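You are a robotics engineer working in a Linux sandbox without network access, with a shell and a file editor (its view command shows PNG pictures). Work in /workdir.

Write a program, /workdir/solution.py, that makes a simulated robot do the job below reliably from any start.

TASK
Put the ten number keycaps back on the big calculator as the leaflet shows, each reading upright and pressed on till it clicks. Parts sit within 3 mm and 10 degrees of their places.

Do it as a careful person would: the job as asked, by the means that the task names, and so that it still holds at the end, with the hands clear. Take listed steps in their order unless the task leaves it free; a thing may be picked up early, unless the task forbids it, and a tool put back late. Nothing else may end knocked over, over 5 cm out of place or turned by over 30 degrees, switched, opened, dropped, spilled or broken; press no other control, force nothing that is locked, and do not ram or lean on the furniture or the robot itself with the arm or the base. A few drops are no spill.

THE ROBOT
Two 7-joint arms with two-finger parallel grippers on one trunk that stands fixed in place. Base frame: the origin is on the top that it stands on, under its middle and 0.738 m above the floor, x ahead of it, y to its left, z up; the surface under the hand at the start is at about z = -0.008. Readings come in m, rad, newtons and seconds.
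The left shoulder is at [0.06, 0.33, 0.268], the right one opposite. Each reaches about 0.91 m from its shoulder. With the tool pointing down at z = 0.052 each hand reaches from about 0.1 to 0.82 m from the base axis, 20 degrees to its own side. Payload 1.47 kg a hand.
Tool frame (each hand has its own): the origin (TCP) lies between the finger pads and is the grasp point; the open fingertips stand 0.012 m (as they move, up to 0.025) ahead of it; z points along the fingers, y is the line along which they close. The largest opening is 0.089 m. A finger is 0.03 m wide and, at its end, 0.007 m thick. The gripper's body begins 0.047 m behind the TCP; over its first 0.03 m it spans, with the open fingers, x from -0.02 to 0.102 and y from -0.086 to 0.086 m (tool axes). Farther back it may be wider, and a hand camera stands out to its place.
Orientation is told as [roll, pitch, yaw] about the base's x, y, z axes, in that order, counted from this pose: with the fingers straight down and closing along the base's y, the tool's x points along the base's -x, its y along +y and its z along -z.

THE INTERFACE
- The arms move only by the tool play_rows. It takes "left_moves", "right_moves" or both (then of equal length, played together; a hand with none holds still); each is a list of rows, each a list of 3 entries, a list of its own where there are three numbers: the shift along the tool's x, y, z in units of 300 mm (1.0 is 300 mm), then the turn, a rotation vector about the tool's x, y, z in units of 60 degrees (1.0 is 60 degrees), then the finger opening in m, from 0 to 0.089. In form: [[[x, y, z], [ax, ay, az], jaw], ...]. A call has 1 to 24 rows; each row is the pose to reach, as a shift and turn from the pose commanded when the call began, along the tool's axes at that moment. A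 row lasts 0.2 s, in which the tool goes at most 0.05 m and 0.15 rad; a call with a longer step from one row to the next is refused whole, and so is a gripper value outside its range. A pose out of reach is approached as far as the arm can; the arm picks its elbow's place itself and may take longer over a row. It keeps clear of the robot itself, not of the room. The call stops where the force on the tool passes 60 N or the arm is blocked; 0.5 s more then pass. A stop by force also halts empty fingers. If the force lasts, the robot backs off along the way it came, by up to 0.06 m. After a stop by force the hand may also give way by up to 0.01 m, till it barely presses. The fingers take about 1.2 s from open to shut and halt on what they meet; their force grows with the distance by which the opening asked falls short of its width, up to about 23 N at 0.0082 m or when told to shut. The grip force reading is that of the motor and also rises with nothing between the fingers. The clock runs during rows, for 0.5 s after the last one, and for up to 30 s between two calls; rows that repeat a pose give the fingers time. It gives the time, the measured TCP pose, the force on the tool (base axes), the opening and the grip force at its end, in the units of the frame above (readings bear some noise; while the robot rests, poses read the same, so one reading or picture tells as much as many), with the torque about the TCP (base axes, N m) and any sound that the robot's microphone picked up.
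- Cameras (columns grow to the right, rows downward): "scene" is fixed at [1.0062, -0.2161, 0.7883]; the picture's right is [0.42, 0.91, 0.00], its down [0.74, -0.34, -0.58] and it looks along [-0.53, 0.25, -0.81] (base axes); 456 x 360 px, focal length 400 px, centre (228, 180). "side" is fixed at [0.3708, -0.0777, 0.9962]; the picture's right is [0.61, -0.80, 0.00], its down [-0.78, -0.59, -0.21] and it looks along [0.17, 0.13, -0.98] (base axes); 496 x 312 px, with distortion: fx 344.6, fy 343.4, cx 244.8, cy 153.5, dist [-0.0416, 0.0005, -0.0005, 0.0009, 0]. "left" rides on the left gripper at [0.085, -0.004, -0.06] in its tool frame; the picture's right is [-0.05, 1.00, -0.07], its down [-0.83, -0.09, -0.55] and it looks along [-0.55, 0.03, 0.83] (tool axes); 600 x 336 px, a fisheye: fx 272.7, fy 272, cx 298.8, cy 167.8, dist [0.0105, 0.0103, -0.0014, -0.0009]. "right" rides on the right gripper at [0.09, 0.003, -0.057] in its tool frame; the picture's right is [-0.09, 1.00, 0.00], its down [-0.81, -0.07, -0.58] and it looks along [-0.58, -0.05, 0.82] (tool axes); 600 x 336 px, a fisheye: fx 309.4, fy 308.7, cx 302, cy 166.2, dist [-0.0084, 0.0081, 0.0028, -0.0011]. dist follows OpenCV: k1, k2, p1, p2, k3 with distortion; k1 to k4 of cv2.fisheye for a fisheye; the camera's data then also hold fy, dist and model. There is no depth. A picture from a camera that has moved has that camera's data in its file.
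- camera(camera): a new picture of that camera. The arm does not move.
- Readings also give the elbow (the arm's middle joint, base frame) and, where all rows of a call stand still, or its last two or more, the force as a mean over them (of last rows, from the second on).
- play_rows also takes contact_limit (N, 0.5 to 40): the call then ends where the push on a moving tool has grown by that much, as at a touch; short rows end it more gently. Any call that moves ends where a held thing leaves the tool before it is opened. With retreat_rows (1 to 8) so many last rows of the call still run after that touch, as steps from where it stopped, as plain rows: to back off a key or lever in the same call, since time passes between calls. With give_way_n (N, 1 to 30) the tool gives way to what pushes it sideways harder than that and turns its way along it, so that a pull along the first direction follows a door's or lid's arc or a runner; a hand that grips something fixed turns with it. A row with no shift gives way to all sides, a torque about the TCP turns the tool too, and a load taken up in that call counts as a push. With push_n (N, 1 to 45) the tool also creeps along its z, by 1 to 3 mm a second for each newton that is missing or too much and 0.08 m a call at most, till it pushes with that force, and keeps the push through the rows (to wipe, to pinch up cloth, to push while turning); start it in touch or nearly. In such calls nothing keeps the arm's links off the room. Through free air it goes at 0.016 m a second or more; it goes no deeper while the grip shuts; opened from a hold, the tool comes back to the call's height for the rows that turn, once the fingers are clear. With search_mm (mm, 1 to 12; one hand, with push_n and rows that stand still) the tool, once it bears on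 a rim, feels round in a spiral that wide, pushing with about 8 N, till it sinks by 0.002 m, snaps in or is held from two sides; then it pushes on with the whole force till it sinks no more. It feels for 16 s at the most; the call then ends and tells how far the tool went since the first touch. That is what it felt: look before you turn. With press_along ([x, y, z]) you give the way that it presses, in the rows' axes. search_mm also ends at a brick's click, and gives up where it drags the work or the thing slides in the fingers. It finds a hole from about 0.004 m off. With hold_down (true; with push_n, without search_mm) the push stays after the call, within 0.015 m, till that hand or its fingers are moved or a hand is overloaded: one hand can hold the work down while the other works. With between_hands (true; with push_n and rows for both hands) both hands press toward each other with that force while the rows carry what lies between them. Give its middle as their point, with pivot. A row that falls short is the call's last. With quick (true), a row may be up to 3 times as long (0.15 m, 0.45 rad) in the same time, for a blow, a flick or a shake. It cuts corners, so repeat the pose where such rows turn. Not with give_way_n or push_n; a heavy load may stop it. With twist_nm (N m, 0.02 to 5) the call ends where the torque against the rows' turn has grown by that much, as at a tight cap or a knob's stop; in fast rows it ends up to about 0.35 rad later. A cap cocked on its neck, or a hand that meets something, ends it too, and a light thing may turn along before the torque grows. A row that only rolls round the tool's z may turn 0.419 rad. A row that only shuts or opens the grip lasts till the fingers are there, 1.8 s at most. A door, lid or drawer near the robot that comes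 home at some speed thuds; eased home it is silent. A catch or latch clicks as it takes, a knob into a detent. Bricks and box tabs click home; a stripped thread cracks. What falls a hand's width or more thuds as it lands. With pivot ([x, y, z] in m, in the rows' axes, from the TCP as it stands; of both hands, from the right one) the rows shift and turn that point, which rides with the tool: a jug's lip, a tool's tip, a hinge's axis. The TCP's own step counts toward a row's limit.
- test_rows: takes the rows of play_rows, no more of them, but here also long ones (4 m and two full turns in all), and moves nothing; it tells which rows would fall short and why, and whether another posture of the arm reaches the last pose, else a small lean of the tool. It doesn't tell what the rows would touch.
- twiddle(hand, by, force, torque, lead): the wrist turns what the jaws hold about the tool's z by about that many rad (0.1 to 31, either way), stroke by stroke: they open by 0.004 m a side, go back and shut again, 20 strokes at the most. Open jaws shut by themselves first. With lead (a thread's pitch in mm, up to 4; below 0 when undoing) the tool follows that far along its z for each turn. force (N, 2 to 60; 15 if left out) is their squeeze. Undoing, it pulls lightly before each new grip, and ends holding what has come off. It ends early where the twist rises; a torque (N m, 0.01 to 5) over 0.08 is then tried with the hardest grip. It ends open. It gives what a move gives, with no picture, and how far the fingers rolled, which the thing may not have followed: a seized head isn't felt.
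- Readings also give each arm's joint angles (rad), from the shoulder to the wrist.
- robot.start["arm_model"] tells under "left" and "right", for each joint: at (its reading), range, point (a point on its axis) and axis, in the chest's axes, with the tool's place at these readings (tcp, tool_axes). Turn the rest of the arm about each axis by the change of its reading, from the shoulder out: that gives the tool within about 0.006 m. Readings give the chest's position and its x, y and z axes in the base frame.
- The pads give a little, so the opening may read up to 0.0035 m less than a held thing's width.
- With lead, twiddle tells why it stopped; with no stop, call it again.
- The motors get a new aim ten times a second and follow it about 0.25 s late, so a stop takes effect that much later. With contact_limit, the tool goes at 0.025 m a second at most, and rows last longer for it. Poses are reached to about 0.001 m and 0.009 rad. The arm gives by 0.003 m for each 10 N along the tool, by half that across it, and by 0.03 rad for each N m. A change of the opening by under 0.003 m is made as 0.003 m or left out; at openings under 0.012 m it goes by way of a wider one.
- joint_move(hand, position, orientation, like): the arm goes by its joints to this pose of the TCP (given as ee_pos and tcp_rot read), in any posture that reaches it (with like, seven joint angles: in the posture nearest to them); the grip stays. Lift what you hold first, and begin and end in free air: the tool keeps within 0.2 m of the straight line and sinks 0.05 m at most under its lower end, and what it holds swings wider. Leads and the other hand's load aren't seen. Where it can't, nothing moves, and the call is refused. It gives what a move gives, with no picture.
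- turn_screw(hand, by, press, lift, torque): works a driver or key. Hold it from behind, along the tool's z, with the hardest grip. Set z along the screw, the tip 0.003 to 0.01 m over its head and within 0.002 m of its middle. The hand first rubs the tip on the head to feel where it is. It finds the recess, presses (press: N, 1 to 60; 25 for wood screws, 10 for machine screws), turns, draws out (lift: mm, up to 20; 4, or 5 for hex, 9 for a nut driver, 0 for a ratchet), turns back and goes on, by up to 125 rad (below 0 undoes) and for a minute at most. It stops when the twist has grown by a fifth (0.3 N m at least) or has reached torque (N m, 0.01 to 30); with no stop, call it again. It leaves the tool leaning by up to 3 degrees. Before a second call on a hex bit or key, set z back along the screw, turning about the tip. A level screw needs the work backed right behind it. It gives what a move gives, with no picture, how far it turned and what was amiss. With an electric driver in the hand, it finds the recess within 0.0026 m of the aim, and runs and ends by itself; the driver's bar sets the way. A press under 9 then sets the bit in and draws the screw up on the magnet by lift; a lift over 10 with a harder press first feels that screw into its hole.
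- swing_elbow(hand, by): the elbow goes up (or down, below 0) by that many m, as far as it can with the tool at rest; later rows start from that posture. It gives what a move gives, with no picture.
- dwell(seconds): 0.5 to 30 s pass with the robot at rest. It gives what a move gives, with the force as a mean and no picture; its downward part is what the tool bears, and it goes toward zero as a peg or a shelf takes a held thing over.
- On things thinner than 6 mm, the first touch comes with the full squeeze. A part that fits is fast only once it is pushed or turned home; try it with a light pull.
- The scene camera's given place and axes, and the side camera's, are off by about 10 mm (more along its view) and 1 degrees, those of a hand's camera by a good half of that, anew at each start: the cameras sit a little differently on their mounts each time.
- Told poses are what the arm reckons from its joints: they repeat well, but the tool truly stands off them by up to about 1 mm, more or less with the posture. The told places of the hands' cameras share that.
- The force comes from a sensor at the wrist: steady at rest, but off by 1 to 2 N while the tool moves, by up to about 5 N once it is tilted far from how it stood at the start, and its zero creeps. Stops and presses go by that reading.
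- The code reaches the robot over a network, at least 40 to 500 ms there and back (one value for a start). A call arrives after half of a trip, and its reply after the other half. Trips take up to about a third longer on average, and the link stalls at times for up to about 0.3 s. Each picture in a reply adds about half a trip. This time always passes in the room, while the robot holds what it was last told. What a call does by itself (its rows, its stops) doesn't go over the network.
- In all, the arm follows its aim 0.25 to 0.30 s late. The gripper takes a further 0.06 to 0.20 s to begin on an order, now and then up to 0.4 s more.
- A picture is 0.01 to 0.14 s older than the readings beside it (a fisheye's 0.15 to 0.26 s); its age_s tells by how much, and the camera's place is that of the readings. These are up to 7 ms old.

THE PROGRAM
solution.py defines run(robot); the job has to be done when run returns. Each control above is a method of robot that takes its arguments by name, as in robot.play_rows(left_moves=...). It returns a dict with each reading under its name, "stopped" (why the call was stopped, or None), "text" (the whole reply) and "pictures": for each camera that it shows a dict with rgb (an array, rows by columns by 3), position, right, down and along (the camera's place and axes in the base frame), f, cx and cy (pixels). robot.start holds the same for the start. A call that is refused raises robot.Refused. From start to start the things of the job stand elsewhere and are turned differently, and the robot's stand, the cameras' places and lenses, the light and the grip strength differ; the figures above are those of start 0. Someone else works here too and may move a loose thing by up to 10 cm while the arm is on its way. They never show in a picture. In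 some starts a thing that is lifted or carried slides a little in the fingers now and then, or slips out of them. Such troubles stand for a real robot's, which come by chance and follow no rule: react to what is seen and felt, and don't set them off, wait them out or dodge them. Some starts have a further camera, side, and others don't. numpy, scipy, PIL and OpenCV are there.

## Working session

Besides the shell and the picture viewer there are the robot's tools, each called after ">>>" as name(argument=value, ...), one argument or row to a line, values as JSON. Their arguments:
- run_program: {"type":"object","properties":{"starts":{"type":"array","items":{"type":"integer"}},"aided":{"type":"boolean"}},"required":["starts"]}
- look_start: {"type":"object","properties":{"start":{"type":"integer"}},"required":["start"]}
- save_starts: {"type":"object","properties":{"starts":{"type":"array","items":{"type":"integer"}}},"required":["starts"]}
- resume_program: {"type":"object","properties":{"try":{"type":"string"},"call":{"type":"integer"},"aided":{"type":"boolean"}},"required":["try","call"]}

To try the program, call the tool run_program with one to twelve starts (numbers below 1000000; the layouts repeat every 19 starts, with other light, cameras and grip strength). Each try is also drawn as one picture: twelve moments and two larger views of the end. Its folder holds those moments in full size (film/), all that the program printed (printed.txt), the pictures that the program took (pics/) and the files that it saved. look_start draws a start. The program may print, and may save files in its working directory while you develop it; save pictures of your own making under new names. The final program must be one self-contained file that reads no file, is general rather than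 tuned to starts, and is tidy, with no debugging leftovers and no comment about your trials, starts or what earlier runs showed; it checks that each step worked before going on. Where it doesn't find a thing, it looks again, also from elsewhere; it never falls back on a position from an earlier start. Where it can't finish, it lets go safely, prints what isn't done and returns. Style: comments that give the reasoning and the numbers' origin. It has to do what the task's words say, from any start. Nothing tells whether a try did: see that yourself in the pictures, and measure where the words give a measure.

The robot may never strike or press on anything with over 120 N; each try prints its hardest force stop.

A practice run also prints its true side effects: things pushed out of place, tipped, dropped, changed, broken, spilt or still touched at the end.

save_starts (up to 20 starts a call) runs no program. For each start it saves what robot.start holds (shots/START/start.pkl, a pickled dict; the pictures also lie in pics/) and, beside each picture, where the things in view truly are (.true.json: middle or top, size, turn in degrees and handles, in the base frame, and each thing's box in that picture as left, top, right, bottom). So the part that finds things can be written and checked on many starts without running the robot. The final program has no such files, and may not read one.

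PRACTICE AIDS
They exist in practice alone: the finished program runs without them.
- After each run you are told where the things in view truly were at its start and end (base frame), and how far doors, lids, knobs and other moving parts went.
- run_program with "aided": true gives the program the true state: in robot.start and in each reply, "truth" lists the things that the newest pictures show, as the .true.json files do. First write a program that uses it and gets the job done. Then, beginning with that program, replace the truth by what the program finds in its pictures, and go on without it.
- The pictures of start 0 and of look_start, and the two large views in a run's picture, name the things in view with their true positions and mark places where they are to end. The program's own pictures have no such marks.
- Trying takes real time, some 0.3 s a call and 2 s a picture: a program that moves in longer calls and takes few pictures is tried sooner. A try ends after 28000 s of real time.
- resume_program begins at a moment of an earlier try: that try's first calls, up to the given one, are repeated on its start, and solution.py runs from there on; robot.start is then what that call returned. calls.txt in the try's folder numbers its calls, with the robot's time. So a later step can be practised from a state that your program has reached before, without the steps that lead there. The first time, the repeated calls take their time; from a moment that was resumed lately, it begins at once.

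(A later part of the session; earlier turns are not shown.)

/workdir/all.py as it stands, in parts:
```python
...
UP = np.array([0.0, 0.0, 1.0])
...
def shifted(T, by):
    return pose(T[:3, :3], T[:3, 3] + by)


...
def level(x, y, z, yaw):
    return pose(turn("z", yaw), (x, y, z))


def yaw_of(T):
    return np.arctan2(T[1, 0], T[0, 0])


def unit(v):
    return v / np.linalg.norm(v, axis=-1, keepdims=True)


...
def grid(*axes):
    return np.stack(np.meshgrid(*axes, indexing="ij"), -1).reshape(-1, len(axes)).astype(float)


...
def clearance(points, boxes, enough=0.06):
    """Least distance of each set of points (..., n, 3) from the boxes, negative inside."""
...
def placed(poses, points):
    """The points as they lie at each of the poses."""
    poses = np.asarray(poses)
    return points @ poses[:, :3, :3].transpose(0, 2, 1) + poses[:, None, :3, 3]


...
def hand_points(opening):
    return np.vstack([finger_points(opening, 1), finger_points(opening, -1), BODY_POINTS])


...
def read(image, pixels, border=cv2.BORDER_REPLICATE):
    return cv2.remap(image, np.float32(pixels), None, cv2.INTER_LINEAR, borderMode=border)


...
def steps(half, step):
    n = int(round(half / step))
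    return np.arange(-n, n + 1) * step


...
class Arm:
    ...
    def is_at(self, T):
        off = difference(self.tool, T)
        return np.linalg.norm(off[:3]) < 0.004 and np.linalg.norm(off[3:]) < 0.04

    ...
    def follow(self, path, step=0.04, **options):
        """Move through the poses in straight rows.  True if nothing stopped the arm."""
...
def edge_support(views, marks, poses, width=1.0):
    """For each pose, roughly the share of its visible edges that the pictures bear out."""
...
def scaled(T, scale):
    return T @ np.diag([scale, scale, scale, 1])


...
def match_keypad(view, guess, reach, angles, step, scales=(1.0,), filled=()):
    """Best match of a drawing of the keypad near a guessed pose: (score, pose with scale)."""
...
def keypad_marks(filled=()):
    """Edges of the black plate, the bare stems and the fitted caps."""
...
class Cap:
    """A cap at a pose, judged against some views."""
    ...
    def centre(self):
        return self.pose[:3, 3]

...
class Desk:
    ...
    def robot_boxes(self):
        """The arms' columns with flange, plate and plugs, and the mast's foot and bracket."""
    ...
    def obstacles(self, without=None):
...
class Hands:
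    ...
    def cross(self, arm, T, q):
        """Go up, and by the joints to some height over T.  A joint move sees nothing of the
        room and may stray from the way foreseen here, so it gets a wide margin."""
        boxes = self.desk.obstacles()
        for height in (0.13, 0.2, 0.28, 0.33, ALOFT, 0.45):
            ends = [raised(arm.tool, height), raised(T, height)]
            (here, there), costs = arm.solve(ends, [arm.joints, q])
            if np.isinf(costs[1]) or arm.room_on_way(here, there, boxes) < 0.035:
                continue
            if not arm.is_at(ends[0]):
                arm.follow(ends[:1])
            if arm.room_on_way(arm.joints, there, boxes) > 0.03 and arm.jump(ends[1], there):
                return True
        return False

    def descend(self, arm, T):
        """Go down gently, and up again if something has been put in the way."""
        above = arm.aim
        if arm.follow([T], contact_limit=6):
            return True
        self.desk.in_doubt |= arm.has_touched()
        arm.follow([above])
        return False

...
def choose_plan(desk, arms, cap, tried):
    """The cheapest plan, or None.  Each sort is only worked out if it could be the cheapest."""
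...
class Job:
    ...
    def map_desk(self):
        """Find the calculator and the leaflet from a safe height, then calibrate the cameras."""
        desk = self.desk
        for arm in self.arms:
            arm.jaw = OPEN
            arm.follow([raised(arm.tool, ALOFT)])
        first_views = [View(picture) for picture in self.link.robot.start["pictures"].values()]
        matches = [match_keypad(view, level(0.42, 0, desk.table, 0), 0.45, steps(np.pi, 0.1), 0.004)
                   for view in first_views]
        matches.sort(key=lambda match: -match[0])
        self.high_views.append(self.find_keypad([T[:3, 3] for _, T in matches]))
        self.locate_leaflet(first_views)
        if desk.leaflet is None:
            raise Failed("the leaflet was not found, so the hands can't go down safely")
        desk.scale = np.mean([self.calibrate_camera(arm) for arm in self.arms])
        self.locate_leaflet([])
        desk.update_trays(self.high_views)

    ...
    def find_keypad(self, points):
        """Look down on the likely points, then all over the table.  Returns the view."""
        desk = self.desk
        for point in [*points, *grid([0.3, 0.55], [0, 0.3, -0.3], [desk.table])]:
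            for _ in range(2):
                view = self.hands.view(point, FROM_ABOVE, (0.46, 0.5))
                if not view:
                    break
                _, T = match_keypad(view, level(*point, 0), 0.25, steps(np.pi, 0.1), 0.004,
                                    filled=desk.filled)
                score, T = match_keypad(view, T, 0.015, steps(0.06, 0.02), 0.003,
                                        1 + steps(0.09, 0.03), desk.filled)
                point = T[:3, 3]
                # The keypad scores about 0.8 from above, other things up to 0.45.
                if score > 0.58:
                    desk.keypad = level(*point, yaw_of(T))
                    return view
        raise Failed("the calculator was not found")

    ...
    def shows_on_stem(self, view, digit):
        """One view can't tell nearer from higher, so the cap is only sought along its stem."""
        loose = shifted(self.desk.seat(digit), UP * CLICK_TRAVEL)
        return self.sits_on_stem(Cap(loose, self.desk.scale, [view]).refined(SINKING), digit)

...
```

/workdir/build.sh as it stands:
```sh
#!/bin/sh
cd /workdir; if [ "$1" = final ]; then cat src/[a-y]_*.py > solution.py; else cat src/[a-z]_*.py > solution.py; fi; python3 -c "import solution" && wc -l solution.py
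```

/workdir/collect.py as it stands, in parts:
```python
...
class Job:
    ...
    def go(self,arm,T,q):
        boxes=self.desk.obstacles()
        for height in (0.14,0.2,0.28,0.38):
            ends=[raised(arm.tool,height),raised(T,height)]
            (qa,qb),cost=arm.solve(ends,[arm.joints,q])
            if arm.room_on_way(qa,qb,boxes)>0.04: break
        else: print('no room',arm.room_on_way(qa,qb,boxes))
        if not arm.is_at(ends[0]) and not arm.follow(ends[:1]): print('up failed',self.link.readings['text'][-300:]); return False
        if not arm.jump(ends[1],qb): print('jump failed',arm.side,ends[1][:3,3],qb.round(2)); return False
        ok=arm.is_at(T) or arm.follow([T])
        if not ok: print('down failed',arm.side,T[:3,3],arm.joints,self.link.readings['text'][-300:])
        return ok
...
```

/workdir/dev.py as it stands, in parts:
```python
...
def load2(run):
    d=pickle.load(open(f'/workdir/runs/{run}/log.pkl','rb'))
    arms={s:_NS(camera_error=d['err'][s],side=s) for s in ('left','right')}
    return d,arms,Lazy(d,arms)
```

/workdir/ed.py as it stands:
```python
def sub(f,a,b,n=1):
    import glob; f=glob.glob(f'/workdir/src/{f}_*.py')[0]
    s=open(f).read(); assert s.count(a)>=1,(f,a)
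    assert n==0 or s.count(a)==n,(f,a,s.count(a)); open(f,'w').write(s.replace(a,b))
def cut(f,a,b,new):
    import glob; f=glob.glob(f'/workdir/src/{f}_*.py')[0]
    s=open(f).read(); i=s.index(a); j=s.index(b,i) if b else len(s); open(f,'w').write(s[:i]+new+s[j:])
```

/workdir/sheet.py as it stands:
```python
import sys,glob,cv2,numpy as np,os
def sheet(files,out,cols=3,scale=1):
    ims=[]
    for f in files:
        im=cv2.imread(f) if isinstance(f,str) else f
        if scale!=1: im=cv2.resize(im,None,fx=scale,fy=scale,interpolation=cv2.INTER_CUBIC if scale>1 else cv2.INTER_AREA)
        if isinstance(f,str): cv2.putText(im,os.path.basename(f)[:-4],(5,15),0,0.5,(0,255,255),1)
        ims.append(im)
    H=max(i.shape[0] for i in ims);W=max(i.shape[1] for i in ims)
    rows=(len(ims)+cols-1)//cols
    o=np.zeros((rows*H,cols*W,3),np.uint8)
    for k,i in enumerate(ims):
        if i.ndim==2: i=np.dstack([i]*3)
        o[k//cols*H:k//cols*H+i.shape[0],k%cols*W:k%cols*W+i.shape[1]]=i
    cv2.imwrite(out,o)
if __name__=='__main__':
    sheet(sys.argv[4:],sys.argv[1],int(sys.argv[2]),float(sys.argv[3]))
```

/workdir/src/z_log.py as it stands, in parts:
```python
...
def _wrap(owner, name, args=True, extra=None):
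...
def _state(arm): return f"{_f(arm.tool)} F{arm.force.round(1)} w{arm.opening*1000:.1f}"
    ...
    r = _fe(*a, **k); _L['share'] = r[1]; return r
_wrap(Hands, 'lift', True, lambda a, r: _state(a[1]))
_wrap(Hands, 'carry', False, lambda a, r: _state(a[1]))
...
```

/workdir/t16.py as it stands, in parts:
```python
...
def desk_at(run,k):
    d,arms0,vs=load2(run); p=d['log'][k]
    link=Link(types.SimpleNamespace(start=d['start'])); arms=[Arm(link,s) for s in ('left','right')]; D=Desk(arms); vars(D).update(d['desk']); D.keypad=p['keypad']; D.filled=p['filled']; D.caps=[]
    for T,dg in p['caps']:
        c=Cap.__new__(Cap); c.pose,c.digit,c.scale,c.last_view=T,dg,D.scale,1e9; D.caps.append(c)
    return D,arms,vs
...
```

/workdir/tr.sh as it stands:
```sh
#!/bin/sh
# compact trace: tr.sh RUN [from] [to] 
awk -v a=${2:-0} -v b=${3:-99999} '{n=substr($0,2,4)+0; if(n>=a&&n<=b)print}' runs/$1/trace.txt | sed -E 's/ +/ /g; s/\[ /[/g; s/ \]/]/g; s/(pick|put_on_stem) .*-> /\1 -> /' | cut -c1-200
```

```bash
cd /workdir && cat > /tmp/e4.py <<'EOF'
import sys; sys.path.insert(0,'/workdir')
from ed import *
sub('i','''        desk = self.desk
        for point in [*points, *grid(''','''        desk = self.desk
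        # With its caps on, the keypad looks much the same after half a turn, but being pushed
        # aside doesn't turn it that far.
        yaw, swing = (yaw_of(desk.keypad), np.pi / 2) if desk.filled else (0, np.pi)
        for point in [*points, *grid(''')
sub('i','''                _, T = match_keypad(view, level(*point, 0), 0.25, steps(np.pi, 0.1), 0.004,
                                    filled=desk.filled)
                score, T = match_keypad(view, T, 0.015, steps(0.06, 0.02), 0.003,
                                        1 + steps(0.09, 0.03), desk.filled)
''','''                _, T = match_keypad(view, level(*point, yaw), 0.25, steps(swing, 0.1), 0.004,
                                    1 + steps(0.05, 0.05), desk.filled)
                score, T = match_keypad(view, T, 0.015, steps(0.06, 0.02), 0.003,
                                        1 + steps(0.06, 0.02), desk.filled)
''')
sub('g','''            if not arm.is_at(ends[0]):
                arm.follow(ends[:1])
''','''            if not arm.is_at(ends[0]) and not arm.follow(ends[:1]):
                self.draw_away(arm)
''')
sub('g','''    def descend(self, arm, T):''','''    def draw_away(self, arm):
        """The shoulders stand out over their columns, so a hand close to one can't rise."""
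        for foot in self.desk.feet:
            away = (arm.tool - foot)[:3, 3] * [1, 1, 0]
            way = [shifted(arm.tool, by * (unit(away) + UP / 2)) for by in (0.015, 0.03)]
            room = clearance(placed(way, hand_points(arm.opening)), self.desk.obstacles())
            if np.linalg.norm(away) < 0.25 and room.min() > 0.003:
                arm.follow(way, contact_limit=6)

    def descend(self, arm, T):''')
sub('z',"_wrap(Hands, 'lift'","_wrap(Hands, 'draw_away', True, lambda a, r: _state(a[1]))\n_wrap(Hands, 'lift'")
EOF
python3 /tmp/e4.py && ./build.sh 2>&1 | cut -c1-200
```

```text
1997 solution.py
```

>>> resume_program(
  try="031_start1000",
  call=72,
)

```text
start 1000: the program ran to its end; ended at 1694 s after 852 calls; force stops 0; side effects: none; picture: runs/038_start1000/film.png
truly, at the start (base frame, m): big desk calculator middle [0.295, 0.085, 0.024], turned -117.0 degrees; number keycap middle [0.282, 0.276, 0.014], turned 54.0 degrees; number keycap middle [0.416, 0.353, 0.006], turned 27.0 degrees; number keycap middle [0.392, 0.228, 0.006], turned 70.0 degrees; number keycap middle [0.456, 0.227, 0.006], turned -153.0 degrees; number keycap middle [0.466, 0.343, 0.006], turned 80.0 degrees; number keycap middle [0.131, -0.015, 0.006], turned 80.0 degrees; number keycap middle [0.078, -0.113, 0.006], turned -146.0 degrees; number keycap middle [0.248, -0.093, 0.006], turned -27.0 degrees; number keycap middle [0.191, -0.211, 0.006], turned -78.0 degrees; number keycap middle [0.076, -0.162, 0.006], turned 57.0 degrees; calculator leaflet middle [0.513, -0.03, 0.128], turned -120.0 degrees; blue keycap tray middle [0.44, 0.292, 0.002], turned -134.0 degrees; brown keycap tray middle [0.146, -0.109, 0.002], turned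 -122.0 degrees
truly, at the end (base frame, m): big desk calculator middle [0.202, 0.118, 0.024], turned -117.0 degrees; number keycap middle [0.194, 0.154, 0.023], turned -118.0 degrees; number keycap middle [0.192, 0.091, 0.023], turned -118.0 degrees; number keycap middle [0.169, 0.167, 0.023], turned -116.0 degrees; number keycap middle [0.167, 0.103, 0.023], turned -117.0 degrees; number keycap middle [0.145, 0.179, 0.023], turned -117.0 degrees; number keycap middle [0.218, 0.141, 0.023], turned -118.0 degrees; number keycap middle [0.156, 0.141, 0.023], turned -115.0 degrees; number keycap middle [0.18, 0.129, 0.023], turned -117.0 degrees; number keycap middle [0.205, 0.116, 0.023], turned -117.0 degrees; number keycap middle [0.143, 0.116, 0.023], turned -117.0 degrees
All ten keycaps are on.
filled [9, 8, 7, 6, 5, 4, 3, 2, 1, 0] real 1403 pics 120 fails {'put_on_stem': 3, 'refused': 1, 'reach': 3, 'descend': 1, 'transfer': 1, 'draw_away': 1} laid 7
```

```bash
cd /workdir && cat > margins.py <<'EOF'
import re,glob,sys,numpy as np
from collections import defaultdict
M=defaultdict(list)
for f in sorted(glob.glob(f'runs/{sys.argv[1]}_*/trace.txt')):
    r=f.split('/')[1].replace('_start',':'); s=open(f).read()
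    for m in re.finditer(r'track_keypad.*-> True.*share ([\d.]+)',s): M['track true (0.56)'].append((float(m[1]),r))
    for m in re.finditer(r'track_keypad.*-> False.*share ([\d.]+)',s): M['track false'].append((-float(m[1]),r))
    for m in re.finditer(r'calibrate  -> .*,([\d.]+)\)',s): M['calib (0.6)' if float(m[1])>.6 else 'calib false'].append((float(m[1])*(1 if float(m[1])>.6 else -1),r))
    for m in re.finditer(r'identify .*-> Cap\((\S+) ([\d.]+) sup([\d.]+) m([\d.]+)',s):
        if m[1]!='None': M['id score (.83)'].append((float(m[2]),r))
        M['id sup (.42)'].append((float(m[3]),r)); M['id merit'].append((float(m[4]),r))
    for m in re.finditer(r'sits_on_stem +Cap\((\S+) ([\d.]+) .*\n.*shows_on_stem.*\n.*(set_jaw|press)',s): M['press score (.83)'].append((float(m[2]),r))
    m=re.search(r'v *(\d+)\] +find_keypad',s); M['views to find keypad'].append((-int(m[1]),r))
    M['leaflet misses'].append((-len(re.findall(r'find_leaflet +-> None',s)),r))
    a=re.findall(r'v *(\d+)\] +fit ',s); b=re.findall(r'v *(\d+)\] +check_keys',s)
    if a and b: M['check views'].append((int(a[-1])-int(b[-1]),r))
for k,v in M.items(): v.sort(); print(k,len(v),'median',v[len(v)//2][0],v[:7])
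EOF
python3 margins.py '03[12378]'
```

```text
track true (0.56) 916 median 0.94 [(0.61, '031:3002'), (0.63, '032:20003'), (0.63, '037:6011'), (0.65, '031:3002'), (0.65, '033:32303'), (0.66, '038:1000'), (0.68, '032:20003')]
calib (0.6) 151 median 0.9607 [(0.9081, '031:11002'), (0.9112, '031:3002'), (0.9118, '032:21006'), (0.9199, '031:3002'), (0.9209, '032:21006'), (0.9261, '031:4007'), (0.9268, '031:8004')]
calib false 4 median -0.3832 [(-0.4789, '031:6011'), (-0.3918, '031:1000'), (-0.3832, '037:6011'), (-0.3755, '031:6011')]
id score (.83) 531 median 0.96 [(0.86, '031:3002'), (0.86, '032:26001'), (0.88, '031:8004'), (0.88, '031:8004'), (0.88, '031:8004'), (0.89, '031:8004'), (0.91, '031:3002')]
id sup (.42) 533 median 0.66 [(0.49, '033:36114'), (0.5, '033:31351'), (0.51, '031:11002'), (0.51, '032:28015'), (0.51, '033:38955'), (0.52, '031:8004'), (0.52, '032:2001')]
id merit 533 median 0.87 [(0.66, '032:20003'), (0.68, '031:8004'), (0.7, '031:5012'), (0.7, '033:36114'), (0.7, '033:38955'), (0.71, '031:11002'), (0.71, '033:31351')]
press score (.83) 369 median 0.96 [(0.89, '031:3002'), (0.9, '033:37067'), (0.91, '031:3002'), (0.91, '031:3002'), (0.92, '031:3002'), (0.92, '033:38018'), (0.93, '031:1000')]
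views to find keypad 38 median -1 [(-3, '031:3002'), (-1, '031:1000'), (-1, '031:10010'), (-1, '031:11002'), (-1, '031:12010'), (-1, '031:2001'), (-1, '031:4007')]
leaflet misses 38 median 0 [(-1, '033:31351'), (0, '031:1000'), (0, '031:10010'), (0, '031:11002'), (0, '031:12010'), (0, '031:2001'), (0, '031:3002')]
check views 37 median -2 [(-4, '031:3002'), (-3, '032:1000'), (-3, '032:25017'), (-2, '031:10010'), (-2, '031:11002'), (-2, '031:12010'), (-2, '031:5012')]
```

>>> run_program(
  starts=[100700,110201,120272,130153,140224,150105,160177,170058,180130,190011,200083,210156],
)

```text
start 100700: the program ran to its end; ended at 1171 s after 670 calls; force stops 0; side effects: none; picture: runs/039_start100700/film.png
truly, at the start (base frame, m): big desk calculator middle [0.495, 0.112, 0.02], turned 19.0 degrees; number keycap middle [0.376, 0.022, 0.003], turned -114.0 degrees; number keycap middle [0.314, -0.016, 0.003], turned -166.0 degrees; number keycap middle [0.337, 0.168, 0.003], turned -67.0 degrees; number keycap middle [0.205, 0.126, 0.003], turned -33.0 degrees; number keycap middle [0.177, 0.0, 0.003], turned -100.0 degrees; number keycap middle [0.721, 0.131, 0.003], turned 97.0 degrees; number keycap middle [0.843, -0.01, -0.001], turned 154.0 degrees; number keycap middle [0.674, 0.195, 0.003], turned 81.0 degrees; number keycap middle [0.745, 0.213, 0.003], turned 34.0 degrees; number keycap middle [0.829, 0.17, 0.003], turned 51.0 degrees; calculator leaflet middle [0.432, 0.386, 0.125], turned 16.0 degrees; blue keycap tray middle [0.267, 0.056, -0.002], turned 20.0 degrees
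truly, at the end (base frame, m): big desk calculator middle [0.495, 0.112, 0.02], turned 19.0 degrees; number keycap middle [0.476, 0.081, 0.018], turned 19.0 degrees; number keycap middle [0.52, 0.124, 0.018], turned 19.0 degrees; number keycap middle [0.485, 0.056, 0.018], turned 19.0 degrees; number keycap middle [0.528, 0.099, 0.018], turned 19.0 degrees; number keycap middle [0.493, 0.031, 0.018], turned 18.0 degrees; number keycap middle [0.468, 0.106, 0.018], turned 19.0 degrees; number keycap middle [0.511, 0.065, 0.018], turned 18.0 degrees; number keycap middle [0.502, 0.09, 0.018], turned 18.0 degrees; number keycap middle [0.494, 0.115, 0.018], turned 19.0 degrees; number keycap middle [0.537, 0.074, 0.018], turned 18.0 degrees
All ten keycaps are on.
filled [9, 8, 7, 6, 5, 4, 3, 2, 1, 0] real 1302 pics 93 fails {} laid 2

start 110201: the program ran to its end; ended at 1036 s after 591 calls; force stops 0; side effects: none; picture: runs/039_start110201/film.png
truly, at the start (base frame, m): big desk calculator middle [0.339, 0.096, 0.026], turned -98.0 degrees; number keycap middle [0.302, 0.284, 0.008], turned 176.0 degrees; number keycap middle [0.297, 0.337, 0.008], turned -35.0 degrees; number keycap middle [0.402, 0.252, 0.008], turned 2.0 degrees; number keycap middle [0.349, 0.328, 0.008], turned -66.0 degrees; number keycap middle [0.333, 0.456, 0.008], turned -113.0 degrees; number keycap middle [0.231, -0.088, 0.008], turned -91.0 degrees; number keycap middle [0.207, -0.172, 0.008], turned 52.0 degrees; number keycap middle [0.332, -0.07, 0.008], turned -43.0 degrees; number keycap middle [0.272, -0.108, 0.008], turned 105.0 degrees; number keycap middle [0.24, -0.24, 0.008], turned 67.0 degrees; brown keycap tray middle [0.292, -0.157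, 0.003], turned -97.0 degrees; calculator leaflet middle [0.597, 0.082, 0.129], turned -102.0 degrees; blue keycap tray middle [0.37, 0.345, 0.003], turned -95.0 degrees
truly, at the end (base frame, m): big desk calculator middle [0.339, 0.096, 0.026], turned -98.0 degrees; number keycap middle [0.318, 0.129, 0.025], turned -98.0 degrees; number keycap middle [0.338, 0.067, 0.025], turned -98.0 degrees; number keycap middle [0.29, 0.133, 0.025], turned -98.0 degrees; number keycap middle [0.31, 0.071, 0.025], turned -98.0 degrees; number keycap middle [0.262, 0.137, 0.025], turned -96.0 degrees; number keycap middle [0.346, 0.125, 0.025], turned -98.0 degrees; number keycap middle [0.286, 0.104, 0.025], turned -98.0 degrees; number keycap middle [0.314, 0.1, 0.025], turned -99.0 degrees; number keycap middle [0.342, 0.096, 0.025], turned -99.0 degrees; number keycap middle [0.281, 0.075, 0.025], turned -98.0 degrees
All ten keycaps are on.
filled [9, 8, 7, 6, 5, 4, 3, 2, 1, 0] real 1147 pics 85 fails {} laid 0

start 120272: the program ran to its end; ended at 1438 s after 781 calls; force stops 0; side effects: none; picture: runs/039_start120272/film.png
truly, at the start (base frame, m): big desk calculator middle [0.314, 0.022, 0.026], turned -95.0 degrees; number keycap middle [0.229, 0.187, 0.009], turned 136.0 degrees; number keycap middle [0.266, 0.274, 0.009], turned -33.0 degrees; number keycap middle [0.398, 0.171, 0.009], turned -86.0 degrees; number keycap middle [0.309, 0.312, 0.009], turned 118.0 degrees; number keycap middle [0.343, 0.347, 0.009], turned 87.0 degrees; number keycap middle [0.223, -0.158, 0.009], turned 104.0 degrees; number keycap middle [0.187, -0.228, 0.009], turned 120.0 degrees; number keycap middle [0.303, -0.185, 0.009], turned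 9.0 degrees; number keycap middle [0.351, -0.231, 0.009], turned 131.0 degrees; number keycap middle [0.24, -0.32, 0.009], turned 12.0 degrees; calculator leaflet middle [0.573, -0.048, 0.13], turned -91.0 degrees; brown keycap tray middle [0.273, -0.227, 0.004], turned -99.0 degrees; blue keycap tray middle [0.345, 0.286, 0.004], turned -103.0 degrees
truly, at the end (base frame, m): big desk calculator middle [0.314, 0.021, 0.026], turned -94.0 degrees; number keycap middle [0.292, 0.05, 0.025], turned -94.0 degrees; number keycap middle [0.315, -0.007, 0.025], turned -94.0 degrees; number keycap middle [0.265, 0.052, 0.025], turned -94.0 degrees; number keycap middle [0.288, -0.005, 0.025], turned -94.0 degrees; number keycap middle [0.238, 0.054, 0.025], turned -94.0 degrees; number keycap middle [0.319, 0.048, 0.025], turned -94.0 degrees; number keycap middle [0.263, 0.024, 0.025], turned -94.0 degrees; number keycap middle [0.29, 0.022, 0.025], turned -95.0 degrees; number keycap middle [0.317, 0.02, 0.025], turned -94.0 degrees; number keycap middle [0.261, -0.004, 0.025], turned -94.0 degrees
All ten keycaps are on.
filled [9, 8, 7, 6, 5, 4, 3, 2, 1, 0] real 1533 pics 114 fails {'put_on_stem': 2, 'pick': 1} laid 5

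start 130153: the program ran to its end; ended at 997 s after 647 calls; force stops 0; side effects: none; picture: runs/039_start130153/film.png
truly, at the start (base frame, m): big desk calculator middle [0.335, 0.022, 0.019], turned -81.0 degrees; number keycap middle [0.204, 0.201, 0.001], turned -63.0 degrees; number keycap middle [0.192, 0.251, 0.001], turned 54.0 degrees; number keycap middle [0.344, 0.221, 0.001], turned 101.0 degrees; number keycap middle [0.322, 0.316, 0.001], turned -22.0 degrees; number keycap middle [0.222, 0.375, 0.001], turned -99.0 degrees; number keycap middle [0.285, -0.179, 0.001], turned 118.0 degrees; number keycap middle [0.279, -0.231, 0.001], turned 22.0 degrees; number keycap middle [0.417, -0.173, 0.001], turned -17.0 degrees; number keycap middle [0.362, -0.232, 0.001], turned -49.0 degrees; number keycap middle [0.367, -0.326, 0.001], turned -28.0 degrees; blue keycap tray middle [0.268, 0.277, -0.004], turned -81.0 degrees; calculator leaflet middle [0.581, -0.007, 0.123], turned -74.0 degrees; brown keycap tray middle [0.356, -0.232, -0.004], turned -74.0 degrees
truly, at the end (base frame, m): big desk calculator middle [0.335, 0.022, 0.019], turned -81.0 degrees; number keycap middle [0.306, 0.046, 0.018], turned -81.0 degrees; number keycap middle [0.343, -0.006, 0.018], turned -81.0 degrees; number keycap middle [0.279, 0.042, 0.018], turned -81.0 degrees; number keycap middle [0.315, -0.01, 0.018], turned -82.0 degrees; number keycap middle [0.252, 0.038, 0.018], turned -82.0 degrees; number keycap middle [0.334, 0.051, 0.018], turned -81.0 degrees; number keycap middle [0.284, 0.014, 0.018], turned -81.0 degrees; number keycap middle [0.311, 0.018, 0.018], turned -80.0 degrees; number keycap middle [0.338, 0.022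, 0.018], turned -80.0 degrees; number keycap middle [0.288, -0.015, 0.018], turned -80.0 degrees
All ten keycaps are on.
filled [9, 8, 7, 6, 5, 4, 3, 2, 1, 0] real 1085 pics 102 fails {} laid 2

start 140224: the program ran to its end; ended at 1074 s after 689 calls; force stops 0; side effects: none; picture: runs/039_start140224/film.png
truly, at the start (base frame, m): big desk calculator middle [0.299, -0.075, 0.024], turned -105.0 degrees; number keycap middle [0.294, 0.145, 0.005], turned 152.0 degrees; number keycap middle [0.305, 0.223, 0.005], turned 72.0 degrees; number keycap middle [0.435, 0.063, 0.005], turned 135.0 degrees; number keycap middle [0.431, 0.208, 0.005], turned -36.0 degrees; number keycap middle [0.386, 0.279, 0.005], turned 11.0 degrees; number keycap middle [0.215, -0.261, 0.005], turned 12.0 degrees; number keycap middle [0.174, -0.399, 0.005], turned 33.0 degrees; number keycap middle [0.333, -0.26, 0.005], turned 117.0 degrees; number keycap middle [0.304, -0.329, 0.005], turned -7.0 degrees; number keycap middle [0.206, -0.436, 0.005], turned 63.0 degrees; blue keycap tray middle [0.373, 0.182, 0.0], turned -110.0 degrees; calculator leaflet middle [0.573, -0.201, 0.126], turned -98.0 degrees; brown keycap tray middle [0.262, -0.356, 0.0], turned -100.0 degrees
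truly, at the end (base frame, m): big desk calculator middle [0.299, -0.075, 0.024], turned -105.0 degrees; number keycap middle [0.282, -0.039, 0.022], turned -105.0 degrees; number keycap middle [0.294, -0.105, 0.022], turned -105.0 degrees; number keycap middle [0.254, -0.032, 0.022], turned -106.0 degrees; number keycap middle [0.266, -0.098, 0.022], turned -105.0 degrees; number keycap middle [0.226, -0.024, 0.022], turned -105.0 degrees; number keycap middle [0.31, -0.047, 0.022], turned -106.0 degrees; number keycap middle [0.246, -0.061, 0.022], turned -105.0 degrees; number keycap middle [0.274, -0.069, 0.022], turned -105.0 degrees; number keycap middle [0.302, -0.076, 0.022], turned -105.0 degrees; number keycap middle [0.238, -0.09, 0.022], turned -105.0 degrees
All ten keycaps are on.
filled [9, 8, 7, 6, 5, 4, 3, 2, 1, 0] real 1145 pics 106 fails {} laid 4

start 150105: the program ran to its end; ended at 1359 s after 724 calls; force stops 0; side effects: none; picture: runs/039_start150105/film.png
truly, at the start (base frame, m): big desk calculator middle [0.28, 0.164, 0.019], turned -84.0 degrees; number keycap middle [0.224, 0.328, 0.001], turned -152.0 degrees; number keycap middle [0.209, 0.393, 0.001], turned -48.0 degrees; number keycap middle [0.386, 0.357, 0.001], turned 101.0 degrees; number keycap middle [0.321, 0.426, 0.001], turned -59.0 degrees; number keycap middle [0.208, 0.521, 0.001], turned -84.0 degrees; number keycap middle [0.23, -0.028, 0.001], turned 31.0 degrees; number keycap middle [0.11, -0.112, -0.003], turned -133.0 degrees; number keycap middle [0.356, -0.072, 0.001], turned -127.0 degrees; number keycap middle [0.362, -0.135, 0.001], turned -98.0 degrees; number keycap middle [0.267, -0.184, 0.001], turned -57.0 degrees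; calculator leaflet middle [0.55, 0.219, 0.123], turned -93.0 degrees; brown keycap tray middle [0.295, -0.099, -0.003], turned -86.0 degrees; blue keycap tray middle [0.27, 0.432, -0.003], turned -81.0 degrees
truly, at the end (base frame, m): big desk calculator middle [0.28, 0.164, 0.019], turned -84.0 degrees; number keycap middle [0.253, 0.189, 0.017], turned -83.0 degrees; number keycap middle [0.286, 0.136, 0.017], turned -83.0 degrees; number keycap middle [0.226, 0.186, 0.017], turned -82.0 degrees; number keycap middle [0.259, 0.134, 0.017], turned -84.0 degrees; number keycap middle [0.199, 0.183, 0.017], turned -83.0 degrees; number keycap middle [0.28, 0.192, 0.017], turned -86.0 degrees; number keycap middle [0.229, 0.158, 0.017], turned -82.0 degrees; number keycap middle [0.256, 0.161, 0.017], turned -82.0 degrees; number keycap middle [0.283, 0.164, 0.017], turned -84.0 degrees; number keycap middle [0.232, 0.131, 0.017], turned -85.0 degrees
All ten keycaps are on.
filled [9, 8, 7, 6, 5, 4, 3, 2, 1, 0] real 1469 pics 100 fails {'put_on_stem': 1} laid 3

start 160177: the program ran to its end; ended at 1079 s after 660 calls; force stops 0; side effects: none; picture: runs/039_start160177/film.png
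truly, at the start (base frame, m): big desk calculator middle [0.345, -0.032, 0.024], turned -88.0 degrees; number keycap middle [0.276, 0.199, 0.004], turned 96.0 degrees; number keycap middle [0.309, 0.286, 0.004], turned -28.0 degrees; number keycap middle [0.317, 0.233, 0.004], turned -122.0 degrees; number keycap middle [0.414, 0.241, 0.004], turned -83.0 degrees; number keycap middle [0.346, 0.366, 0.004], turned -27.0 degrees; number keycap middle [0.28, -0.186, 0.004], turned -40.0 degrees; number keycap middle [0.252, -0.268, 0.01], turned 133.0 degrees; number keycap middle [0.345, -0.159, 0.004], turned 177.0 degrees; number keycap middle [0.357, -0.291, 0.004], turned 108.0 degrees; number keycap middle [0.311, -0.331, 0.004], turned 161.0 degrees; calculator leaflet middle [0.591, -0.102, 0.126], turned -80.0 degrees; brown keycap tray middle [0.352, -0.264, -0.001], turned -85.0 degrees; blue keycap tray middle [0.369, 0.261, -0.001], turned -107.0 degrees
truly, at the end (base frame, m): big desk calculator middle [0.345, -0.032, 0.024], turned -87.0 degrees; number keycap middle [0.318, -0.003, 0.022], turned -86.0 degrees; number keycap middle [0.35, -0.062, 0.022], turned -88.0 degrees; number keycap middle [0.289, -0.005, 0.022], turned -88.0 degrees; number keycap middle [0.321, -0.064, 0.022], turned -88.0 degrees; number keycap middle [0.26, -0.006, 0.022], turned -88.0 degrees; number keycap middle [0.347, -0.002, 0.022], turned -87.0 degrees; number keycap middle [0.291, -0.035, 0.022], turned -88.0 degrees; number keycap middle [0.32, -0.033, 0.022], turned -87.0 degrees; number keycap middle [0.349, -0.032, 0.022], turned -87.0 degrees; number keycap middle [0.292, -0.065, 0.022], turned -87.0 degrees
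All ten keycaps are on.
filled [9, 8, 7, 6, 5, 4, 3, 2, 1, 0] real 1169 pics 98 fails {'put_on_stem': 1} laid 2

start 170058: the program ran to its end; ended at 1136 s after 661 calls; force stops 0; side effects: none; picture: runs/039_start170058/film.png
truly, at the start (base frame, m): big desk calculator middle [0.343, 0.057, 0.027], turned -107.0 degrees; number keycap middle [0.256, 0.251, 0.009], turned -145.0 degrees; number keycap middle [0.263, 0.321, 0.009], turned -77.0 degrees; number keycap middle [0.386, 0.262, 0.009], turned 30.0 degrees; number keycap middle [0.35, 0.351, 0.009], turned -158.0 degrees; number keycap middle [0.279, 0.365, 0.009], turned -34.0 degrees; number keycap middle [0.272, -0.156, 0.009], turned 34.0 degrees; number keycap middle [0.163, -0.252, 0.006], turned -36.0 degrees; number keycap middle [0.424, -0.165, 0.014], turned -119.0 degrees; number keycap middle [0.386, -0.272, 0.009], turned 100.0 degrees; number keycap middle [0.288, -0.294, 0.009], turned 177.0 degrees; calculator leaflet middle [0.595, 0.066, 0.132], turned -101.0 degrees; brown keycap tray middle [0.318, -0.24, 0.005], turned -94.0 degrees; blue keycap tray middle [0.328, 0.323, 0.005], turned -91.0 degrees
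truly, at the end (base frame, m): big desk calculator middle [0.343, 0.057, 0.027], turned -107.0 degrees; number keycap middle [0.328, 0.091, 0.026], turned -107.0 degrees; number keycap middle [0.338, 0.029, 0.026], turned -107.0 degrees; number keycap middle [0.302, 0.099, 0.026], turned -108.0 degrees; number keycap middle [0.311, 0.036, 0.026], turned -107.0 degrees; number keycap middle [0.275, 0.107, 0.026], turned -107.0 degrees; number keycap middle [0.354, 0.083, 0.026], turned -107.0 degrees; number keycap middle [0.293, 0.072, 0.026], turned -107.0 degrees; number keycap middle [0.32, 0.064, 0.026], turned -107.0 degrees; number keycap middle [0.346, 0.056, 0.026], turned -107.0 degrees; number keycap middle [0.285, 0.044, 0.026], turned -107.0 degrees
All ten keycaps are on.
filled [9, 8, 7, 6, 5, 4, 3, 2, 1, 0] real 1193 pics 99 fails {'refused': 13, 'transfer': 1} laid 2

start 180130: the program ran to its end; ended at 1387 s after 815 calls; force stops 0; side effects: none; picture: runs/039_start180130/film.png
truly, at the start (base frame, m): big desk calculator middle [0.327, 0.01, 0.028], turned -73.0 degrees; number keycap middle [0.226, 0.2, 0.009], turned 99.0 degrees; number keycap middle [0.223, 0.26, 0.009], turned -54.0 degrees; number keycap middle [0.31, 0.176, 0.009], turned -81.0 degrees; number keycap middle [0.258, 0.313, 0.009], turned 117.0 degrees; number keycap middle [0.233, 0.387, 0.009], turned -111.0 degrees; number keycap middle [0.292, -0.174, 0.009], turned -96.0 degrees; number keycap middle [0.29, -0.336, 0.009], turned -160.0 degrees; number keycap middle [0.421, -0.141, 0.009], turned -5.0 degrees; number keycap middle [0.375, -0.212, 0.009], turned 108.0 degrees; number keycap middle [0.369, -0.308, 0.009], turned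 -173.0 degrees; brown keycap tray middle [0.366, -0.242, 0.004], turned -73.0 degrees; calculator leaflet middle [0.591, 0.032, 0.13], turned -90.0 degrees; blue keycap tray middle [0.294, 0.282, 0.004], turned -85.0 degrees
truly, at the end (base frame, m): big desk calculator middle [0.327, 0.01, 0.028], turned -73.0 degrees; number keycap middle [0.294, 0.03, 0.026], turned -73.0 degrees; number keycap middle [0.339, -0.018, 0.026], turned -73.0 degrees; number keycap middle [0.266, 0.022, 0.026], turned -73.0 degrees; number keycap middle [0.311, -0.026, 0.026], turned -73.0 degrees; number keycap middle [0.239, 0.013, 0.026], turned -73.0 degrees; number keycap middle [0.321, 0.039, 0.026], turned -72.0 degrees; number keycap middle [0.275, -0.006, 0.026], turned -73.0 degrees; number keycap middle [0.303, 0.002, 0.026], turned -72.0 degrees; number keycap middle [0.33, 0.01, 0.026], turned -73.0 degrees; number keycap middle [0.284, -0.035, 0.026], turned -73.0 degrees
All ten keycaps are on.
filled [9, 8, 7, 6, 5, 4, 3, 2, 1, 0] real 1465 pics 123 fails {'pick': 1, 'put_on_stem': 2} laid 6

start 190011: the program ran to its end; ended at 1199 s after 614 calls; force stops 0; side effects: none; picture: runs/039_start190011/film.png
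truly, at the start (base frame, m): big desk calculator middle [0.311, 0.086, 0.025], turned -100.0 degrees; number keycap middle [0.296, 0.271, 0.006], turned 9.0 degrees; number keycap middle [0.299, 0.349, 0.006], turned 45.0 degrees; number keycap middle [0.44, 0.271, 0.006], turned -11.0 degrees; number keycap middle [0.419, 0.321, 0.006], turned -124.0 degrees; number keycap middle [0.285, 0.422, 0.006], turned -79.0 degrees; number keycap middle [0.273, -0.099, 0.006], turned 127.0 degrees; number keycap middle [0.251, -0.183, 0.006], turned 90.0 degrees; number keycap middle [0.348, -0.067, 0.006], turned 93.0 degrees; number keycap middle [0.41, -0.172, 0.006], turned -54.0 degrees; number keycap middle [0.293, -0.209, 0.006], turned -166.0 degrees; brown keycap tray middle [0.331, -0.163, 0.001], turned -83.0 degrees; calculator leaflet middle [0.598, 0.106, 0.128], turned -92.0 degrees; blue keycap tray middle [0.344, 0.36, 0.001], turned -80.0 degrees
truly, at the end (base frame, m): big desk calculator middle [0.311, 0.086, 0.025], turned -100.0 degrees; number keycap middle [0.291, 0.12, 0.024], turned -101.0 degrees; number keycap middle [0.31, 0.057, 0.024], turned -99.0 degrees; number keycap middle [0.263, 0.125, 0.024], turned -100.0 degrees; number keycap middle [0.281, 0.062, 0.024], turned -100.0 degrees; number keycap middle [0.235, 0.13, 0.024], turned -100.0 degrees; number keycap middle [0.32, 0.115, 0.024], turned -100.0 degrees; number keycap middle [0.258, 0.096, 0.024], turned -99.0 degrees; number keycap middle [0.286, 0.091, 0.024], turned -99.0 degrees; number keycap middle [0.315, 0.086, 0.024], turned -99.0 degrees; number keycap middle [0.253, 0.066, 0.024], turned -100.0 degrees
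All ten keycaps are on.
filled [9, 8, 7, 6, 5, 4, 3, 2, 1, 0] real 1242 pics 93 fails {'put_on_stem': 1} laid 2

start 200083: the program ran to its end; ended at 993 s after 600 calls; force stops 0; side effects: none; picture: runs/039_start200083/film.png
truly, at the start (base frame, m): big desk calculator middle [0.316, -0.002, 0.029], turned -104.0 degrees; number keycap middle [0.299, 0.228, 0.01], turned -147.0 degrees; number keycap middle [0.306, 0.272, 0.01], turned 161.0 degrees; number keycap middle [0.386, 0.182, 0.01], turned 118.0 degrees; number keycap middle [0.402, 0.244, 0.01], turned 30.0 degrees; number keycap middle [0.376, 0.343, 0.01], turned 75.0 degrees; number keycap middle [0.219, -0.187, 0.01], turned -81.0 degrees; number keycap middle [0.197, -0.309, 0.01], turned -87.0 degrees; number keycap middle [0.375, -0.184, 0.01], turned 147.0 degrees; number keycap middle [0.373, -0.25, 0.01], turned 155.0 degrees; number keycap middle [0.258, -0.354, 0.01], turned -64.0 degrees; blue keycap tray middle [0.388, 0.294, 0.005], turned -99.0 degrees; calculator leaflet middle [0.607, -0.053, 0.132], turned -101.0 degrees; brown keycap tray middle [0.294, -0.275, 0.005], turned -89.0 degrees
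truly, at the end (base frame, m): big desk calculator middle [0.334, 0.045, 0.029], turned -96.0 degrees; number keycap middle [0.312, 0.078, 0.027], turned -95.0 degrees; number keycap middle [0.334, 0.016, 0.027], turned -95.0 degrees; number keycap middle [0.283, 0.08, 0.027], turned -96.0 degrees; number keycap middle [0.306, 0.018, 0.027], turned -95.0 degrees; number keycap middle [0.255, 0.083, 0.027], turned -95.0 degrees; number keycap middle [0.34, 0.075, 0.027], turned -95.0 degrees; number keycap middle [0.28, 0.051, 0.027], turned -95.0 degrees; number keycap middle [0.309, 0.048, 0.027], turned -96.0 degrees; number keycap middle [0.337, 0.045, 0.027], turned -96.0 degrees; number keycap middle [0.277, 0.021, 0.027], turned -96.0 degrees
All ten keycaps are on.
filled [9, 8, 7, 6, 5, 4, 3, 2, 1, 0] real 1068 pics 99 fails {'track_keypad': 1, 'feel_height': 1, 'map_again': 1} laid 1

start 210156: the program ran to its end; ended at 1688 s after 867 calls; force stops 0; side effects: none; picture: runs/039_start210156/film.png
truly, at the start (base frame, m): big desk calculator middle [0.301, 0.047, 0.023], turned -87.0 degrees; number keycap middle [0.214, 0.242, 0.005], turned -163.0 degrees; number keycap middle [0.212, 0.295, 0.005], turned 79.0 degrees; number keycap middle [0.355, 0.244, 0.005], turned -42.0 degrees; number keycap middle [0.421, 0.238, 0.001], turned -163.0 degrees; number keycap middle [0.225, 0.427, 0.005], turned -151.0 degrees; number keycap middle [0.234, -0.115, 0.005], turned -111.0 degrees; number keycap middle [0.206, -0.148, 0.005], turned 56.0 degrees; number keycap middle [0.317, -0.081, 0.005], turned -1.0 degrees; number keycap middle [0.298, -0.147, 0.005], turned -158.0 degrees; number keycap middle [0.25, -0.252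, 0.005], turned 16.0 degrees; calculator leaflet middle [0.556, -0.019, 0.128], turned -81.0 degrees; brown keycap tray middle [0.296, -0.183, 0.001], turned -89.0 degrees; blue keycap tray middle [0.279, 0.326, 0.001], turned -86.0 degrees
truly, at the end (base frame, m): big desk calculator middle [0.204, 0.079, 0.023], turned -93.0 degrees; number keycap middle [0.182, 0.108, 0.021], turned -93.0 degrees; number keycap middle [0.206, 0.052, 0.021], turned -93.0 degrees; number keycap middle [0.156, 0.109, 0.021], turned -93.0 degrees; number keycap middle [0.179, 0.053, 0.021], turned -93.0 degrees; number keycap middle [0.129, 0.111, 0.021], turned -94.0 degrees; number keycap middle [0.209, 0.107, 0.021], turned -93.0 degrees; number keycap middle [0.154, 0.082, 0.021], turned -93.0 degrees; number keycap middle [0.181, 0.081, 0.021], turned -93.0 degrees; number keycap middle [0.207, 0.079, 0.021], turned -93.0 degrees; number keycap middle [0.153, 0.054, 0.021], turned -93.0 degrees
All ten keycaps are on.
filled [9, 8, 7, 6, 5, 4, 3, 2, 1, 0] real 1785 pics 123 fails {'track_keypad': 1, 'put_on_stem': 2, 'map_again': 1, 'refused': 2, 'reach': 1, 'descend': 1, 'transfer': 1} laid 7
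```

```bash
cd /workdir && n=$(sh tr.sh 039_start210156 | grep "track_keypad view -> False" | sed -E 's/^\[([0-9]+) .*/\1/'); sh tr.sh 039_start210156 $((n-28)) $((n+26)) | grep -vE "set_jaw|take_stock|inspect_spot|move_cap|sits_on|find_face|\] T\[|look " | cut -c1-150; python3 - <<'EOF'
import sys; sys.path.insert(0,'/workdir')
from dev import *
d,arms,vs=load2('039_start210156')
K0=d['log'][19]['keypad']; K1=d['desk']['keypad']; s=d['desk']['scale']
for k in range(17,50):
    v=vs[k]; print(k,d['log'][k]['call'],edge_support([v],keypad_marks(),[scaled(K0,s),scaled(K1,s)]).round(1),end='; ')
EOF
```

```text
[220 436s v 44] transfer -> True left T[265. 232.3 68.2]y60.0[0.8 -0.3 0.1 3. -0.7 0.9 2.5]
[225 445s v 45] transfer -> True left T[287.5 270.2 81.5]y120.0[0.2 -0.6 0. 3. 0. 0.7 2.3]
[227 446s v 46] identify [0.283 0.271 0.01] view -> Cap(9 0.94 sup0.69 m0.89 at[284.2 270.7 6.1] tilt0 yaw91) 
[227 446s v 46] choose_plan -> Plan(1.7 left [2] stem=True open34 in-tool[0. -0. 22.6] goal[305. 20. 44.] lean0 q7 2.4>-0.6) 
[230 454s v 46] transfer -> True left T[284.2 270.7 68.7]y90.6[0.8 -0.7 -0.8 3. -0.7 0.8 2.3]
[234 462s v 47] touch left [0. -0. -0.024] -> True T[284.2 270.7 23.5]y90.6 F[0.8 -0.4 -0.4] w34.0
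[241 474s v 47] pick -> True 
[244 477s v 48] lift left [0.5 -0.4 -0.8] -> True T[283.9 270.5 33.2]y90.6 F[0.6 -0.3 -0.8] w18.9
[244 477s v 48] find_held -> T[1.3 -0.2 22.6]y-0.0 
[246 486s v 48] carry -> True T[307.4 20.1 73.7]y-87.0 F[3.5 0.7 -0.1] w18.9
[248 487s v 49] find_held -> T[1.1 -0.2 22.6]y-0.0 
[248 487s v 49] track_keypad view -> False T[277.6 45.8 -4.4]y-87.0 share 0.05
[248 487s v 49] put_on_stem -> False 
[250 496s v 49] carry -> True T[283.5 269.8 72.4]y90.6 F[0.6 -0.6 -0.9] w18.9
[252 501s v 49] touch left [-0. -0. -0.008] -> True T[284.1 270.3 27.8]y90.5 F[0.6 0.2 -0.7] w18.9
[255 506s v 49] let_go left 0.0340 -> None 
[257 510s v 49] transfer -> True left T[273.3 7.8 353.6]y60.0[1.2 -0. 0. 1.8 -0.4 1.8 2.3]
[259 512s v 50] find_keypad ([0.278 0.046 -0.004]) -> view 
[259 512s v 50] track_keypad view -> True T[179.5 80. -3.7]y-93.2 share 1.00
[260 515s v 50] transfer -> True left T[328.1 33.6 424.1]y60.0[1.1 -0. -0. 1.6 -0.5 1.9 2.1]
[262 516s v 51] find_leaflet -> T[458.7 -35.8 -3.7]y-81.1 
[262 516s v 51] locate_leaflet () -> None 
[263 524s v 51] transfer -> True left T[210.3 106. 144.4]y-150.0[0.6 -0.4 -0. 2.7 0.6 1.2 -2.4]
[265 526s v 52] track_keypad view -> True T[180.1 80.4 -3.7]y-93.1 share 1.00
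[265 526s v 52] map_again -> None 
[266 529s v 52] transfer -> True left T[253.2 294.6 313.6]y-60.0[-0.4 -1.3 -0.1 2.7 0.5 1.6 -1.5]
[270 537s v 53] transfer -> True left T[278.3 312. 68.2]y-90.0[-0.3 -0.4 -0. 3. 0.7 0.9 -2.5]
17 80 [0.8 0. ]; 18 84 [0.7 0.1]; 19 88 [0.7 0.1]; 20 92 [0.6 0. ]; 21 97 [0.4 0. ]; 22 102 [0. 0.]; 23 107 [0.4 0.1]; 24 112 [0. 0.]; 25 117 [0.5 0.1]; 26 122 [0. 0.]; 27 127 [0.6 0.1]; 28 132 [0. 0.]; 29 137 [0.5 0. ]; 30 142 [0.8 0.1]; 31 146 [0.1 0. ]; 32 151 [0.4 0.3]; 33 156 [0.3 0. ]; 34 161 [0.1 0.1]; 35 166 [0.1 0. ]; 36 171 [0.1 0.1]; 37 176 [0.1 0. ]; 38 181 [0.1 0.1]; 39 186 [0. 0.]; 40 191 [0. 0.]; 41 197 [0.1 0.2]; 42 207 [0.  0.3]; 43 218 [0.1 0.2]; 44 222 [0.5 0. ]; 45 227 [0.2 0.1]; 46 232 [0.  0.3]; 47 243 [0.  0.5]; 48 248 [0.1 0.7]; 49 259 [0.1 0.7]; 
```

```bash
cd /workdir && cat > t41.py <<'EOF'
from t16 import *
D,arms,vs=desk_at('039_start140224',30)
D.caps=[];D.trays=[]
rng=np.random.default_rng(1)
ys=np.arange(0.57,0.05,-0.04)
print('     ',' '.join(f'{y*100:4.0f}' for y in ys))
for x in np.arange(0.20,0.0,-0.025):
    row=[]
    for y in ys:
        c=Cap.__new__(Cap); c.pose,c.digit,c.scale,c.last_view=level(x,y,D.table+0.007,rng.uniform(0,6.3)),5,D.scale,1e9
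        if clearance(c.centre[None],D.robot_boxes())<0.012: row.append('   #'); continue
        D.caps=[c]; p=choose_plan(D,arms,c,Counter())
        row.append('   .' if p is None else f'{p.cost:3.0f}{p.arm.side[0]}')
    print(f'{x:5.3f}',' '.join(row),flush=True)
EOF
timeout 570 python3 t41.py
```

```text
        57   53   49   45   41   37   33   29   25   21   17   13    9
0.200   1l   1l   3l   6l   7l   9l   9l   8l   7l   5r   2r   1l   1l
0.175   1l   2l   5l   7l   9l   9l   9l   9l   9l   7l   4r   1r   1r
0.150   1l   2l   6l   8l   9l  11l  13l  12l   9l   8l   6r   2l   2l
0.125   1l   3l   7l   9l    #    #    #    #    #   9l   6r   2r   7l
0.100   2l   3l   7l   9l    #    #    #    #    #  10l   7l   3l   9l
0.075   2l   4l   7l   9l    #    #    #    #    #   9l   8r   5r  11r
0.050   2l   5l   7l   9l    #    #    #    #    #  12l   8l   7r  16r
0.025   2l   4l   7l   9l    #    #    #    #    #  12l   8r  12r  13l
```

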